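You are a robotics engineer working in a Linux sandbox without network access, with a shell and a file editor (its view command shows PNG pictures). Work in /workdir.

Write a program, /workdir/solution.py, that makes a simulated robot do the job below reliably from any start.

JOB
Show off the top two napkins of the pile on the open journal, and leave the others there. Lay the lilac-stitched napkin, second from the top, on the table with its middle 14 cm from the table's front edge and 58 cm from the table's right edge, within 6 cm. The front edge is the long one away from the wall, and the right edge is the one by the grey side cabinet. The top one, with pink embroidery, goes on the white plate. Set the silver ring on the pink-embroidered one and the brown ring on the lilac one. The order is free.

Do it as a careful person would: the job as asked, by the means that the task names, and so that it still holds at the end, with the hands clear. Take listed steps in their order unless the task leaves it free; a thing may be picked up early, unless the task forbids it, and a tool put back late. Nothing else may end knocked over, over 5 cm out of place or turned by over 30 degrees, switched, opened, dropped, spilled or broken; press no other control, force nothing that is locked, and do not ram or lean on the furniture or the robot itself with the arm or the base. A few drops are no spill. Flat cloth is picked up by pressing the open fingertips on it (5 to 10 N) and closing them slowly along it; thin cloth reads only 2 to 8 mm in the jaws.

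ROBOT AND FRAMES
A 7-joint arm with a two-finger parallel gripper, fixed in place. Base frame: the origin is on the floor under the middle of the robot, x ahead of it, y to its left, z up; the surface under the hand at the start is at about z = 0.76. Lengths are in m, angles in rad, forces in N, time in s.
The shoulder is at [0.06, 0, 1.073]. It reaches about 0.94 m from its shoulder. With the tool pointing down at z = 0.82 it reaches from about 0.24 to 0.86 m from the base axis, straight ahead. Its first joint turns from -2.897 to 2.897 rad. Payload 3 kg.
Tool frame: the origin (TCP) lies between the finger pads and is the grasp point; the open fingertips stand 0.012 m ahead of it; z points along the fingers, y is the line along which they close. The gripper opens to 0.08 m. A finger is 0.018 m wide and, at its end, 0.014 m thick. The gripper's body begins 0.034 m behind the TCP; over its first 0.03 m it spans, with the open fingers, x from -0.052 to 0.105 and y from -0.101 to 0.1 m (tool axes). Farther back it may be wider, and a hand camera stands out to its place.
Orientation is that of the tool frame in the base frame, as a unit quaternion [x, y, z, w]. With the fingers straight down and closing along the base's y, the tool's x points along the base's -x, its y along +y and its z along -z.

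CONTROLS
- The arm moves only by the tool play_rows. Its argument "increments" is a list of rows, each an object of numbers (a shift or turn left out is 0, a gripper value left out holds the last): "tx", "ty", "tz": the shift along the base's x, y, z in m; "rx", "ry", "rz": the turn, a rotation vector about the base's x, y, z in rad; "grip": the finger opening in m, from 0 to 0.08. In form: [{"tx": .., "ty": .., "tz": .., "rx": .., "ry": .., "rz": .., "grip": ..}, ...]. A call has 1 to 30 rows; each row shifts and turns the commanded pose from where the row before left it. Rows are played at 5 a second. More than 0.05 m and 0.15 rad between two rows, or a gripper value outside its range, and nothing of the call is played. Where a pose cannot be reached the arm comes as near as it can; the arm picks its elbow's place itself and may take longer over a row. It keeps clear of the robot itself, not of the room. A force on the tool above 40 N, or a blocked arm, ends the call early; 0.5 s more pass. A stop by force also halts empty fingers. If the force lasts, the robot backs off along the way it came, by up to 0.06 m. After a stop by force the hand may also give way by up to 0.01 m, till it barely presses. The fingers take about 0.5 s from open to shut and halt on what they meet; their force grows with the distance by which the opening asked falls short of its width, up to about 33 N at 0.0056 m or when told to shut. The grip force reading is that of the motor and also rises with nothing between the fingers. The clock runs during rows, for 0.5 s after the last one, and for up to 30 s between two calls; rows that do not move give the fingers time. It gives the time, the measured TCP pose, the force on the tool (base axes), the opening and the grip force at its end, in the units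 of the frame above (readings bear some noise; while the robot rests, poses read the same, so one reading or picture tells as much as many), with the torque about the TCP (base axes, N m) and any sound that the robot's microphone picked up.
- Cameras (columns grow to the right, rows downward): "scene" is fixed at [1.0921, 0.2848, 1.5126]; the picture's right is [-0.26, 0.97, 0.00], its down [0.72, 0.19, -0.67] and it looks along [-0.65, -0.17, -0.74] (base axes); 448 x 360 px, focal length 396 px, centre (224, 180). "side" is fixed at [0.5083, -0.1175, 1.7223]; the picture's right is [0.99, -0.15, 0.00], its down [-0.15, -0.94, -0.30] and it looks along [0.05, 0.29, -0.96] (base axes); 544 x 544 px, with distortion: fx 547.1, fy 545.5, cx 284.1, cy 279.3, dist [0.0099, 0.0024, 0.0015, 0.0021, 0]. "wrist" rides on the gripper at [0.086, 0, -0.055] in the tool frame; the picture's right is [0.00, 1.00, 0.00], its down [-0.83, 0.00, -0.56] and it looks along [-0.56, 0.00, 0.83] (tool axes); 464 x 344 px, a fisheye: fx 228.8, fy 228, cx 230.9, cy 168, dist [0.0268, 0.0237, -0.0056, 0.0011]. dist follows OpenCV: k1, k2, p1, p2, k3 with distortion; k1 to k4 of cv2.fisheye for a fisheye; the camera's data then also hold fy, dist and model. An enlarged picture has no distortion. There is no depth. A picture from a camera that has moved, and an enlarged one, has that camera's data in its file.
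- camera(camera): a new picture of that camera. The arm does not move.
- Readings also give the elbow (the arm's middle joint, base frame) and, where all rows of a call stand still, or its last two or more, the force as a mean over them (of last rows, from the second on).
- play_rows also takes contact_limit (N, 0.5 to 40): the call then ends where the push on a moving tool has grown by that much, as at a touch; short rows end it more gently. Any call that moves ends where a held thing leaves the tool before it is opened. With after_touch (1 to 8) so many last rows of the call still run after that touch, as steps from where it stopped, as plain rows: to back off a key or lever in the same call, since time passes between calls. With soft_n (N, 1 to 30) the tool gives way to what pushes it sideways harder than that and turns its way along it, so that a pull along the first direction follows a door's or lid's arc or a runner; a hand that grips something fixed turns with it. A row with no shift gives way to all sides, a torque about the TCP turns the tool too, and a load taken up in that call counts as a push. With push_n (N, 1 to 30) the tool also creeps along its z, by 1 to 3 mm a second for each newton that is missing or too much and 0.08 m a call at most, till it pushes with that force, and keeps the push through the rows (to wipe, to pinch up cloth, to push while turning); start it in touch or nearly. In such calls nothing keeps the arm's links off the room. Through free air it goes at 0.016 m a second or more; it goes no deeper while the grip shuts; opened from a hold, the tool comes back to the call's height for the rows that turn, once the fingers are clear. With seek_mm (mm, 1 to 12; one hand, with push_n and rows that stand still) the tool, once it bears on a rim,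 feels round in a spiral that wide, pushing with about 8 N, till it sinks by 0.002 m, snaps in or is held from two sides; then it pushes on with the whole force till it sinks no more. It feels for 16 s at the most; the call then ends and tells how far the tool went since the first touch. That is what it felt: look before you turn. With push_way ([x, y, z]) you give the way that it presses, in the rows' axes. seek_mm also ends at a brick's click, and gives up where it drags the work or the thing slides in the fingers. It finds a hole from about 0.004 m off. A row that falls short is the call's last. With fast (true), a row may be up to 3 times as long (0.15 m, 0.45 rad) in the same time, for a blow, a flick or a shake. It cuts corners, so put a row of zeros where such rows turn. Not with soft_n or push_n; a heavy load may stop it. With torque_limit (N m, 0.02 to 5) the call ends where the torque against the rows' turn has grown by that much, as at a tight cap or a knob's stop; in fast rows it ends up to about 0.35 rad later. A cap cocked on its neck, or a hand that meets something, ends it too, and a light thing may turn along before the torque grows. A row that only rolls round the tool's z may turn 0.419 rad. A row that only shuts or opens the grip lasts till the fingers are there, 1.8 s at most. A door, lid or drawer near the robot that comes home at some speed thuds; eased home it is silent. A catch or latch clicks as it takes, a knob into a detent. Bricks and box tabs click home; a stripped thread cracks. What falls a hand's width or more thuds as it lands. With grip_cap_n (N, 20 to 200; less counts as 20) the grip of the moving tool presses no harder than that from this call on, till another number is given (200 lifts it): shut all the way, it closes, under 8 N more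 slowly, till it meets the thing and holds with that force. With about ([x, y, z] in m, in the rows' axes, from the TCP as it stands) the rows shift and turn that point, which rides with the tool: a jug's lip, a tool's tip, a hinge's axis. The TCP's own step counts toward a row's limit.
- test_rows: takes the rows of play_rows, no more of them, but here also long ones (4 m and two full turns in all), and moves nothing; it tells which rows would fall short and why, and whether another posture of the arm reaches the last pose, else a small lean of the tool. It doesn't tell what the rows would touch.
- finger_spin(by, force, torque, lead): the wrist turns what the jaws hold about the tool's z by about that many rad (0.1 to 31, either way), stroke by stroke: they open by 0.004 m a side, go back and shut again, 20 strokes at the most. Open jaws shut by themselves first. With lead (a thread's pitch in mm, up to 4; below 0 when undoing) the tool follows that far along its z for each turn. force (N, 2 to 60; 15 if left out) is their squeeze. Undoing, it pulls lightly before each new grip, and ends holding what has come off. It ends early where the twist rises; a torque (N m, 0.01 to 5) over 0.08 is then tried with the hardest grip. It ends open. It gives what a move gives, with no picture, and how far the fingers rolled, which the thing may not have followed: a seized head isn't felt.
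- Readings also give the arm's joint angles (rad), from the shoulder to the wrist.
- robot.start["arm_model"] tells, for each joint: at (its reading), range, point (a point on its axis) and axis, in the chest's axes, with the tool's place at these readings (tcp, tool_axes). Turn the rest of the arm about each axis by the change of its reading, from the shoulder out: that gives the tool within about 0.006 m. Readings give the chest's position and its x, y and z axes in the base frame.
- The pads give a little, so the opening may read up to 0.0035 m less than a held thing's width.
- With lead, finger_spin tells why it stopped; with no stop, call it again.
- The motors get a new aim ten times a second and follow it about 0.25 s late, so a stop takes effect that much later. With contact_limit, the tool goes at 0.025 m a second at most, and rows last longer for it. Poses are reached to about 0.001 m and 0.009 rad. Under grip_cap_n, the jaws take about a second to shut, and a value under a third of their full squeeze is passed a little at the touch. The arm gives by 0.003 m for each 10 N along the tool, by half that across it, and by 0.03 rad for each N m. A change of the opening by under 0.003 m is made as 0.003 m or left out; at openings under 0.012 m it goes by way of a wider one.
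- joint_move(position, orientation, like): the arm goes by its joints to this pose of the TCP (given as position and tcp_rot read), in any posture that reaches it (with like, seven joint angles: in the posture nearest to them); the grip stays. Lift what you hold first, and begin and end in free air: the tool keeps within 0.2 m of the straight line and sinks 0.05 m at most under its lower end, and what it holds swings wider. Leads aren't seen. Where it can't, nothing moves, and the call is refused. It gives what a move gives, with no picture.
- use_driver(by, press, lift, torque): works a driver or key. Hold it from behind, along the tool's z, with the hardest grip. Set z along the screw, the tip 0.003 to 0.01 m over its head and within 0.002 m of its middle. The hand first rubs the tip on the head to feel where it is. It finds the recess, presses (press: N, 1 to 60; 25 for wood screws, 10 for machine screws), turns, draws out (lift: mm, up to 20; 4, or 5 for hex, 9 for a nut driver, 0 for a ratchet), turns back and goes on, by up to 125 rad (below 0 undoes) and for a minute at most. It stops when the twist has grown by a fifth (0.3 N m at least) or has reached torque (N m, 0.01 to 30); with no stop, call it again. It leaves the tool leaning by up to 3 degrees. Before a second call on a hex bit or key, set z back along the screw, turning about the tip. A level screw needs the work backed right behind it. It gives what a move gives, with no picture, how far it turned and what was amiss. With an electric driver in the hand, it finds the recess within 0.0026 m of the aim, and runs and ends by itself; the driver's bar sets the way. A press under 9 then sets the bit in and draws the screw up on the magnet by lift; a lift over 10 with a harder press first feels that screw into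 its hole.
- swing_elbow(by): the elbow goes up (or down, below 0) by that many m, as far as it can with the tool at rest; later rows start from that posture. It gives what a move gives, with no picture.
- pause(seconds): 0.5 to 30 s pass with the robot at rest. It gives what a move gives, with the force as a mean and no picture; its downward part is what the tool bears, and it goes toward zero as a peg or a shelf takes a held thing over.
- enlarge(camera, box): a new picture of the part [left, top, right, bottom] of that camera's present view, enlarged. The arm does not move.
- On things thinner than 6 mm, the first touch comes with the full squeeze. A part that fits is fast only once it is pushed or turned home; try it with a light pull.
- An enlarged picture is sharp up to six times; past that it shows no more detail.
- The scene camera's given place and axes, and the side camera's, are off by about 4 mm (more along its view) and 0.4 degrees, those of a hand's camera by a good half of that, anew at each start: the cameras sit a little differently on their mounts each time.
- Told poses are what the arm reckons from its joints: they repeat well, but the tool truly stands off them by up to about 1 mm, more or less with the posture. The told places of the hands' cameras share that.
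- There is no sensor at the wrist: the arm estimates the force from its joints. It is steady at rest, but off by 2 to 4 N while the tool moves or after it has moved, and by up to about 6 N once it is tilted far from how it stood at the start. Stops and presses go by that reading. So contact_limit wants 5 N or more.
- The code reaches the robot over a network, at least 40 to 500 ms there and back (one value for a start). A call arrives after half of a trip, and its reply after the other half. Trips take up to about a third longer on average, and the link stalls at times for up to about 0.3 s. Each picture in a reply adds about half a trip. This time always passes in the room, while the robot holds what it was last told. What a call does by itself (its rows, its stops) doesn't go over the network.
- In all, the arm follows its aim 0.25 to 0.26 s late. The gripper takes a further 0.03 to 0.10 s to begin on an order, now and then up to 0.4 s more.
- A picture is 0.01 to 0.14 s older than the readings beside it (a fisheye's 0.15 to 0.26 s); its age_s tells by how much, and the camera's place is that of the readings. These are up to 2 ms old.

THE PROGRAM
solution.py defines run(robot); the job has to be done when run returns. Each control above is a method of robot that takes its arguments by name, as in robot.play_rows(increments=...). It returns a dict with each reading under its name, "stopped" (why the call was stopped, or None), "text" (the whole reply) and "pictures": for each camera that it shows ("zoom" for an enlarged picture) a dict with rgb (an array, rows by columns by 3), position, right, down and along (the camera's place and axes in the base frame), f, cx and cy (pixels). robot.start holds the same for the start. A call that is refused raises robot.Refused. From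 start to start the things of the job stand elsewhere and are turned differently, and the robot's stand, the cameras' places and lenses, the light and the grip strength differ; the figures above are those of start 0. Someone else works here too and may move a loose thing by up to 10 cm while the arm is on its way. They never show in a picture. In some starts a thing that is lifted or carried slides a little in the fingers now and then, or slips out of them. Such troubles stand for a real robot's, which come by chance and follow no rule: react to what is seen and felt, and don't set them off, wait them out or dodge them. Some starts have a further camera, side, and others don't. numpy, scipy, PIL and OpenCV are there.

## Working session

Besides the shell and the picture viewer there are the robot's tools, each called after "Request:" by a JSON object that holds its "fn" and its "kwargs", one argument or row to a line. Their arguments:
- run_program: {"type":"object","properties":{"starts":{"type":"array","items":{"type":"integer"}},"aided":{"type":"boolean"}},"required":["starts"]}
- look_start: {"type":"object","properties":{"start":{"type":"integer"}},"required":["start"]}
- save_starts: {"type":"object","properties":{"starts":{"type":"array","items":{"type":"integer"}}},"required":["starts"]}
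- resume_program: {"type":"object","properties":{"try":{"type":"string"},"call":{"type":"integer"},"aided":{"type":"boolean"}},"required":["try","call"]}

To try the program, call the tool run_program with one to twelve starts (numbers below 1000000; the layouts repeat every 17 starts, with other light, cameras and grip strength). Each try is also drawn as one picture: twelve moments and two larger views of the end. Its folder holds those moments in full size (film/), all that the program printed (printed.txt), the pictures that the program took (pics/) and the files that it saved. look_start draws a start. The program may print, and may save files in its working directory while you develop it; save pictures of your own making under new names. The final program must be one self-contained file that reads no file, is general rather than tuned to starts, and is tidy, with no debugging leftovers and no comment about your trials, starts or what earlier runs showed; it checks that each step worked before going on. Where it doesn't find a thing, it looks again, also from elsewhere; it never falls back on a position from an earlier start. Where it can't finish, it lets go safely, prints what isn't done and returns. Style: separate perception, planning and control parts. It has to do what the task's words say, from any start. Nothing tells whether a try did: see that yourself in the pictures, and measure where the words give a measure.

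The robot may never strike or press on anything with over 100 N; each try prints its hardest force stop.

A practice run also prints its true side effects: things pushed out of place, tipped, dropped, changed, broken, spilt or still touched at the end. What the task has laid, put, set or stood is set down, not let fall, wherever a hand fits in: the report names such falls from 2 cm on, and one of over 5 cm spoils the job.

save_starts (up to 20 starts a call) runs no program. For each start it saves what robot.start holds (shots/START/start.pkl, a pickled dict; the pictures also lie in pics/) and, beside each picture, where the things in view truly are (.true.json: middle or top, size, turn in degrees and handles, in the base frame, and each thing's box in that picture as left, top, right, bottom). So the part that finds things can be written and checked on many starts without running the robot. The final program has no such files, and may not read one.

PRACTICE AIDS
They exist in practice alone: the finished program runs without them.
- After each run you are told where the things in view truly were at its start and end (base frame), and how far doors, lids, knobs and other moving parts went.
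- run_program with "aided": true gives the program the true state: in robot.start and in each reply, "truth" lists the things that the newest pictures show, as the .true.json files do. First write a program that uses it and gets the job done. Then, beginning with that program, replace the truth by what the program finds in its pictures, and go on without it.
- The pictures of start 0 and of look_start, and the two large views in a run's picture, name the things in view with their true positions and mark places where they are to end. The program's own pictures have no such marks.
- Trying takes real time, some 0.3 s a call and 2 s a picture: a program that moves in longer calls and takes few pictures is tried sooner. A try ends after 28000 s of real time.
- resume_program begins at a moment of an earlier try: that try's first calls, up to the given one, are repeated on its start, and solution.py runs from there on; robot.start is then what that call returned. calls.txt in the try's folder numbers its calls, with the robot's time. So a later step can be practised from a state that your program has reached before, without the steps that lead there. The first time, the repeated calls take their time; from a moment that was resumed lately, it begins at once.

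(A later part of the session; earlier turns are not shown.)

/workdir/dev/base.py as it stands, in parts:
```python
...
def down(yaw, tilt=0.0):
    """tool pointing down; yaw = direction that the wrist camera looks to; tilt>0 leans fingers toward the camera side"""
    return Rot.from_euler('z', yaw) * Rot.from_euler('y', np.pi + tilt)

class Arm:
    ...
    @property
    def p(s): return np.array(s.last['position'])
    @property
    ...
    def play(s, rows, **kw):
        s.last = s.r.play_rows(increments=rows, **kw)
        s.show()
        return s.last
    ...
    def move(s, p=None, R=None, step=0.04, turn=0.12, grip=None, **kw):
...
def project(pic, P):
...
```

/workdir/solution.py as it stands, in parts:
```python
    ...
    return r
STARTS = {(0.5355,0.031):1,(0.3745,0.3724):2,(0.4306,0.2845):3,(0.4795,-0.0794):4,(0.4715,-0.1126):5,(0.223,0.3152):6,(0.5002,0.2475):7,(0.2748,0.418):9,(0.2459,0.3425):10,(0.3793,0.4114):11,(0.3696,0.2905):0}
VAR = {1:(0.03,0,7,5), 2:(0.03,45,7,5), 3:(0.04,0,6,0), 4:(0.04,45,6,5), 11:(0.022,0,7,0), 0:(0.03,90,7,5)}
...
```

View /workdir/pics/t.png

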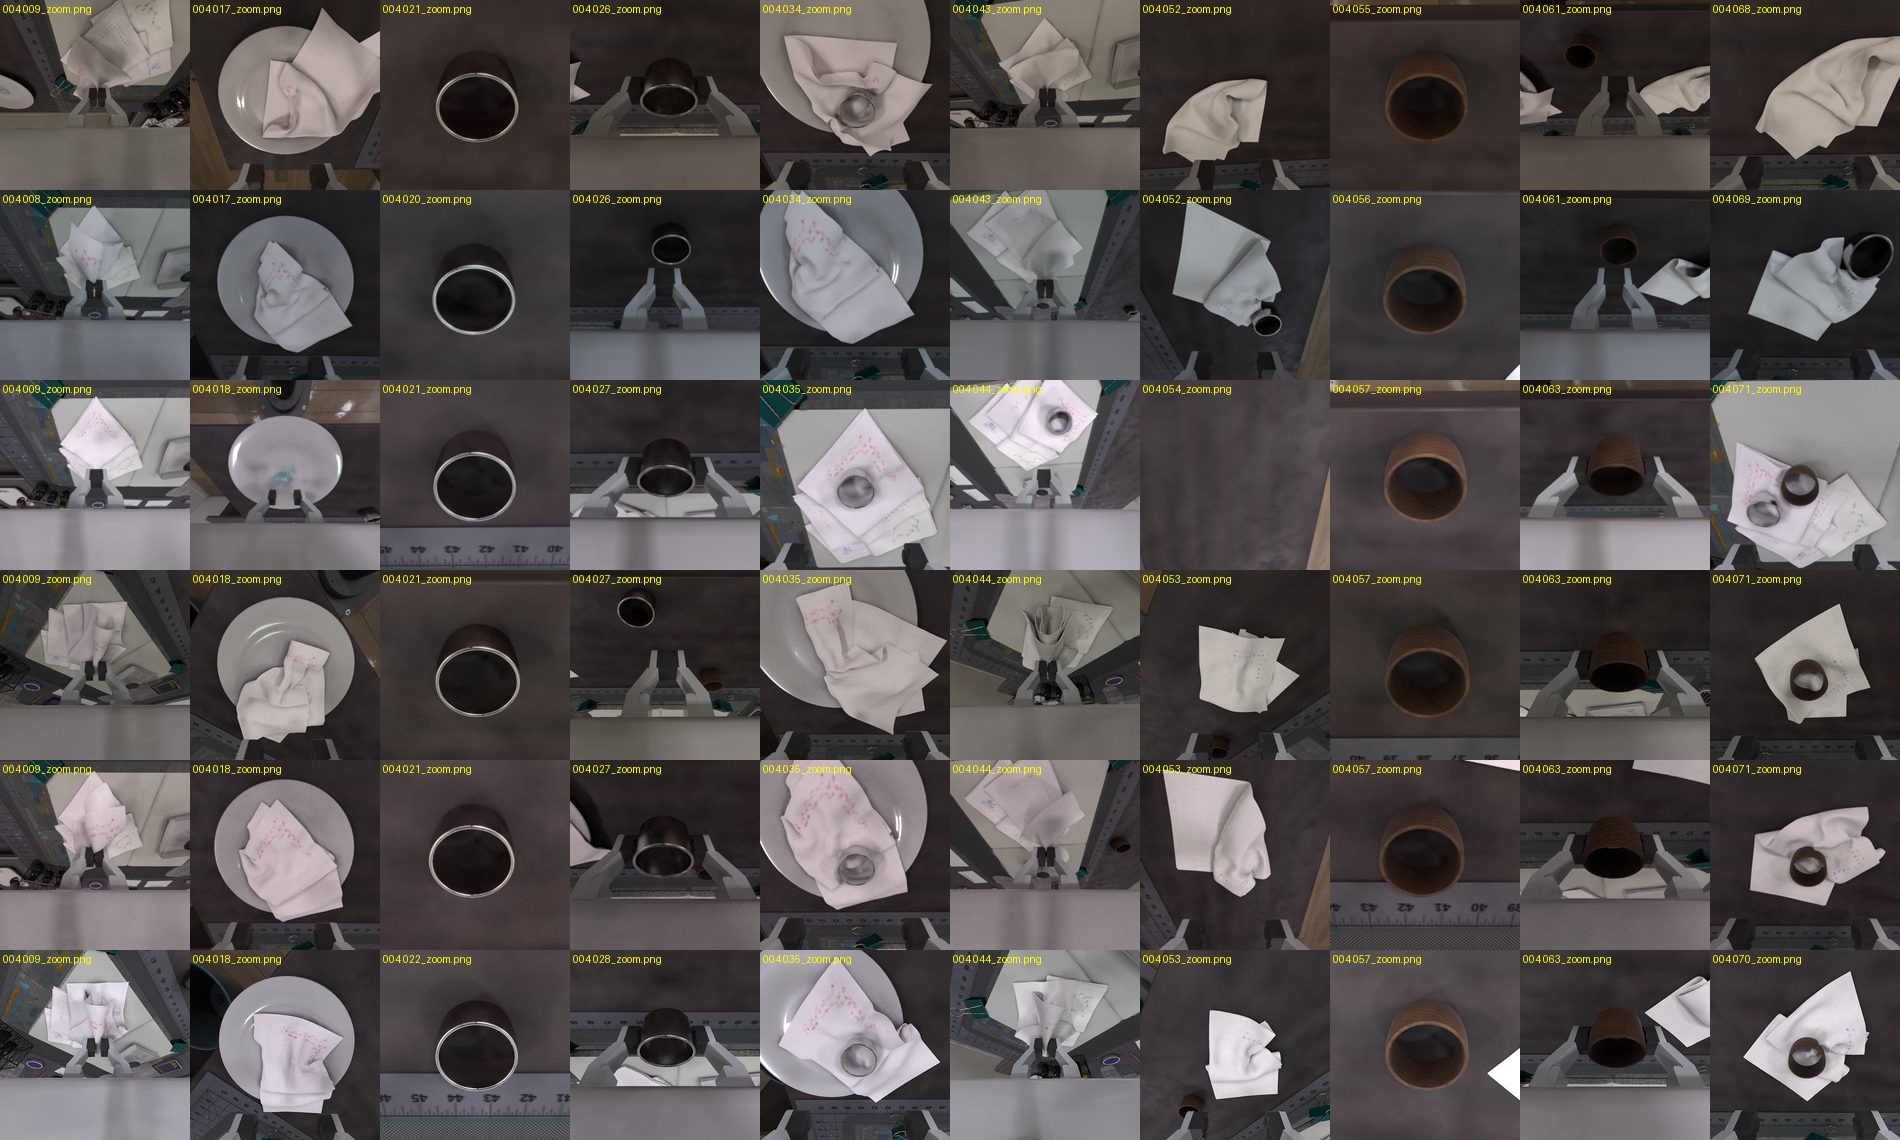

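```bash
cd /workdir; python3 - <<'EOF'
import pickle
d={tuple(pickle.load(open(f'shots/{i}/start.pkl','rb'))['position'][:2]):i for i in range(17)}
open('dev/starts.py','w').write('STARTS = '+repr(d)+'''
def layout(robot):
    p0 = robot.start['position']
    return STARTS[min(STARTS, key=lambda q: np.hypot(q[0]-p0[0], q[1]-p0[1]))]
LOG = []
def log(*a):
    LOG.append(' '.join(map(str, a))); open('log.txt', 'w').write('\\n'.join(LOG) + '\\n')
def wrap(a, p): return (a + p/2) % p - p/2
def brief(r, names, ref={}):
    out = []
    for t in r.get('truth', []):
        if any(n in t['name'] for n in names) and 'own_corners' in t:
            o = np.array(t['own_corners']); sp = np.linalg.norm(o[:, None] - o[None], axis=2).max()
            out.append(f"{t['name'][:4]} c{t['centre']} top {t['top_z']} open {t['lies_open']} spread {sp*1000:.0f}")
    return ' | '.join(out)
def snap(robot, P, half, cam='wrist'):
    pic = robot.camera(camera='wrist')['pictures']['wrist'] if cam == 'wrist' else robot.start['pictures'][cam]
    u, v = project(pic, P)[0]; h, w = pic['rgb'].shape[:2]
    hp = half * pic['f'] / np.linalg.norm(np.array(P) - pic['position'])
    return robot.enlarge(camera=cam, box=[int(max(0, u - hp)), int(max(0, v - hp)), int(min(w, u + hp)), int(min(h, v + hp))])
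''')
EOF
cat > dev/e4.py <<'EOF'
# G, angle, force, shift to the folded corner
VAR = {0:(0.05,0,10,0), 1:(0.06,0,7,0), 2:(0.07,0,7,0), 3:(0.08,0,7,0), 4:(0.06,45,7,0), 5:(0.06,135,7,0),
       6:(0.06,90,7,0), 7:(0.06,0,10,0), 9:(0.05,0,7,0.02), 10:(0.05,135,7,0), 11:(0.075,135,7,0), 12:(0.06,0,5,0)}
def run(robot):
    a = Arm(robot); a.show = lambda tag='': None
    G, ang, F, sh = VAR[layout(robot)]
    log('variant', G, ang, F, sh)
    T = robot.start['truth']
    get = lambda n: [t for t in T if n in t['name']]
    rings = [np.array(t['centre']) for t in get('ring')]
    plate = np.array(get('plate')[0]['centre'])
    goal = np.array(get('strip')[0]['top']) - [0, 0.2, 0]
    cands = [goal + [0, d, 0] for d in sorted(np.arange(-0.2, 0.3, 0.02), key=abs)]
    goal = [g for g in cands if min(np.linalg.norm(g - r) for r in rings) > 0.13 and np.linalg.norm(g - plate) > 0.2][0]
    def napkin(name, to):
        t = get(name)[0]; c = np.array(t['centre']); d = np.array(t['own_corners'][0]) - c
        c = c - sh * d / np.linalg.norm(d)
        yaw = wrap(np.arctan2(d[1], d[0]) + np.radians(ang), np.pi)
        a.move([c[0], c[1], 0.86], down(yaw), grip=G, step=0.048, turn=0.14)
        a.move([c[0], c[1], 0.815], down(yaw))
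        a.move([c[0], c[1], 0.785], down(yaw), step=0.004, contact_limit=5)
        a.play([{}]*4 + [{'grip': float(g)} for g in np.linspace(G, 0, int(G/0.004)+1)[1:]] + [{}]*2, push_n=F)
        log(name, 'pinch z', a.p[2], 'gap', a.last['finger_gap'], a.last['finger_force'])
        a.move(a.p + [0, 0, 0.13], step=0.015)
        r = snap(robot, a.p - [0,0,0.02], 0.09)
        log('  up gap', a.last['finger_gap'], brief(r, [name, 'lilac' if name == 'pink' else 'yellow']))
        a.move([to[0], to[1], a.p[2]], step=0.04)
        a.move([to[0], to[1], 0.795], step=0.015)
        a.move([to[0], to[1], 0.76], step=0.004, contact_limit=5)
        a.play([{}] + [{'grip': float(g)} for g in np.linspace(0, G, 9)[1:]], push_n=4)
        a.move(a.p + [0, 0, 0.12], step=0.02)
        r = snap(robot, [to[0], to[1], 0.77], 0.11)
        log('  laid', np.round(to[:2], 3), brief(r, [name]))
    napkin('pink', plate)
    napkin('lilac', goal)
EOF
cat dev/base.py dev/starts.py dev/e4.py > solution.py
```

```text
(no output)
```

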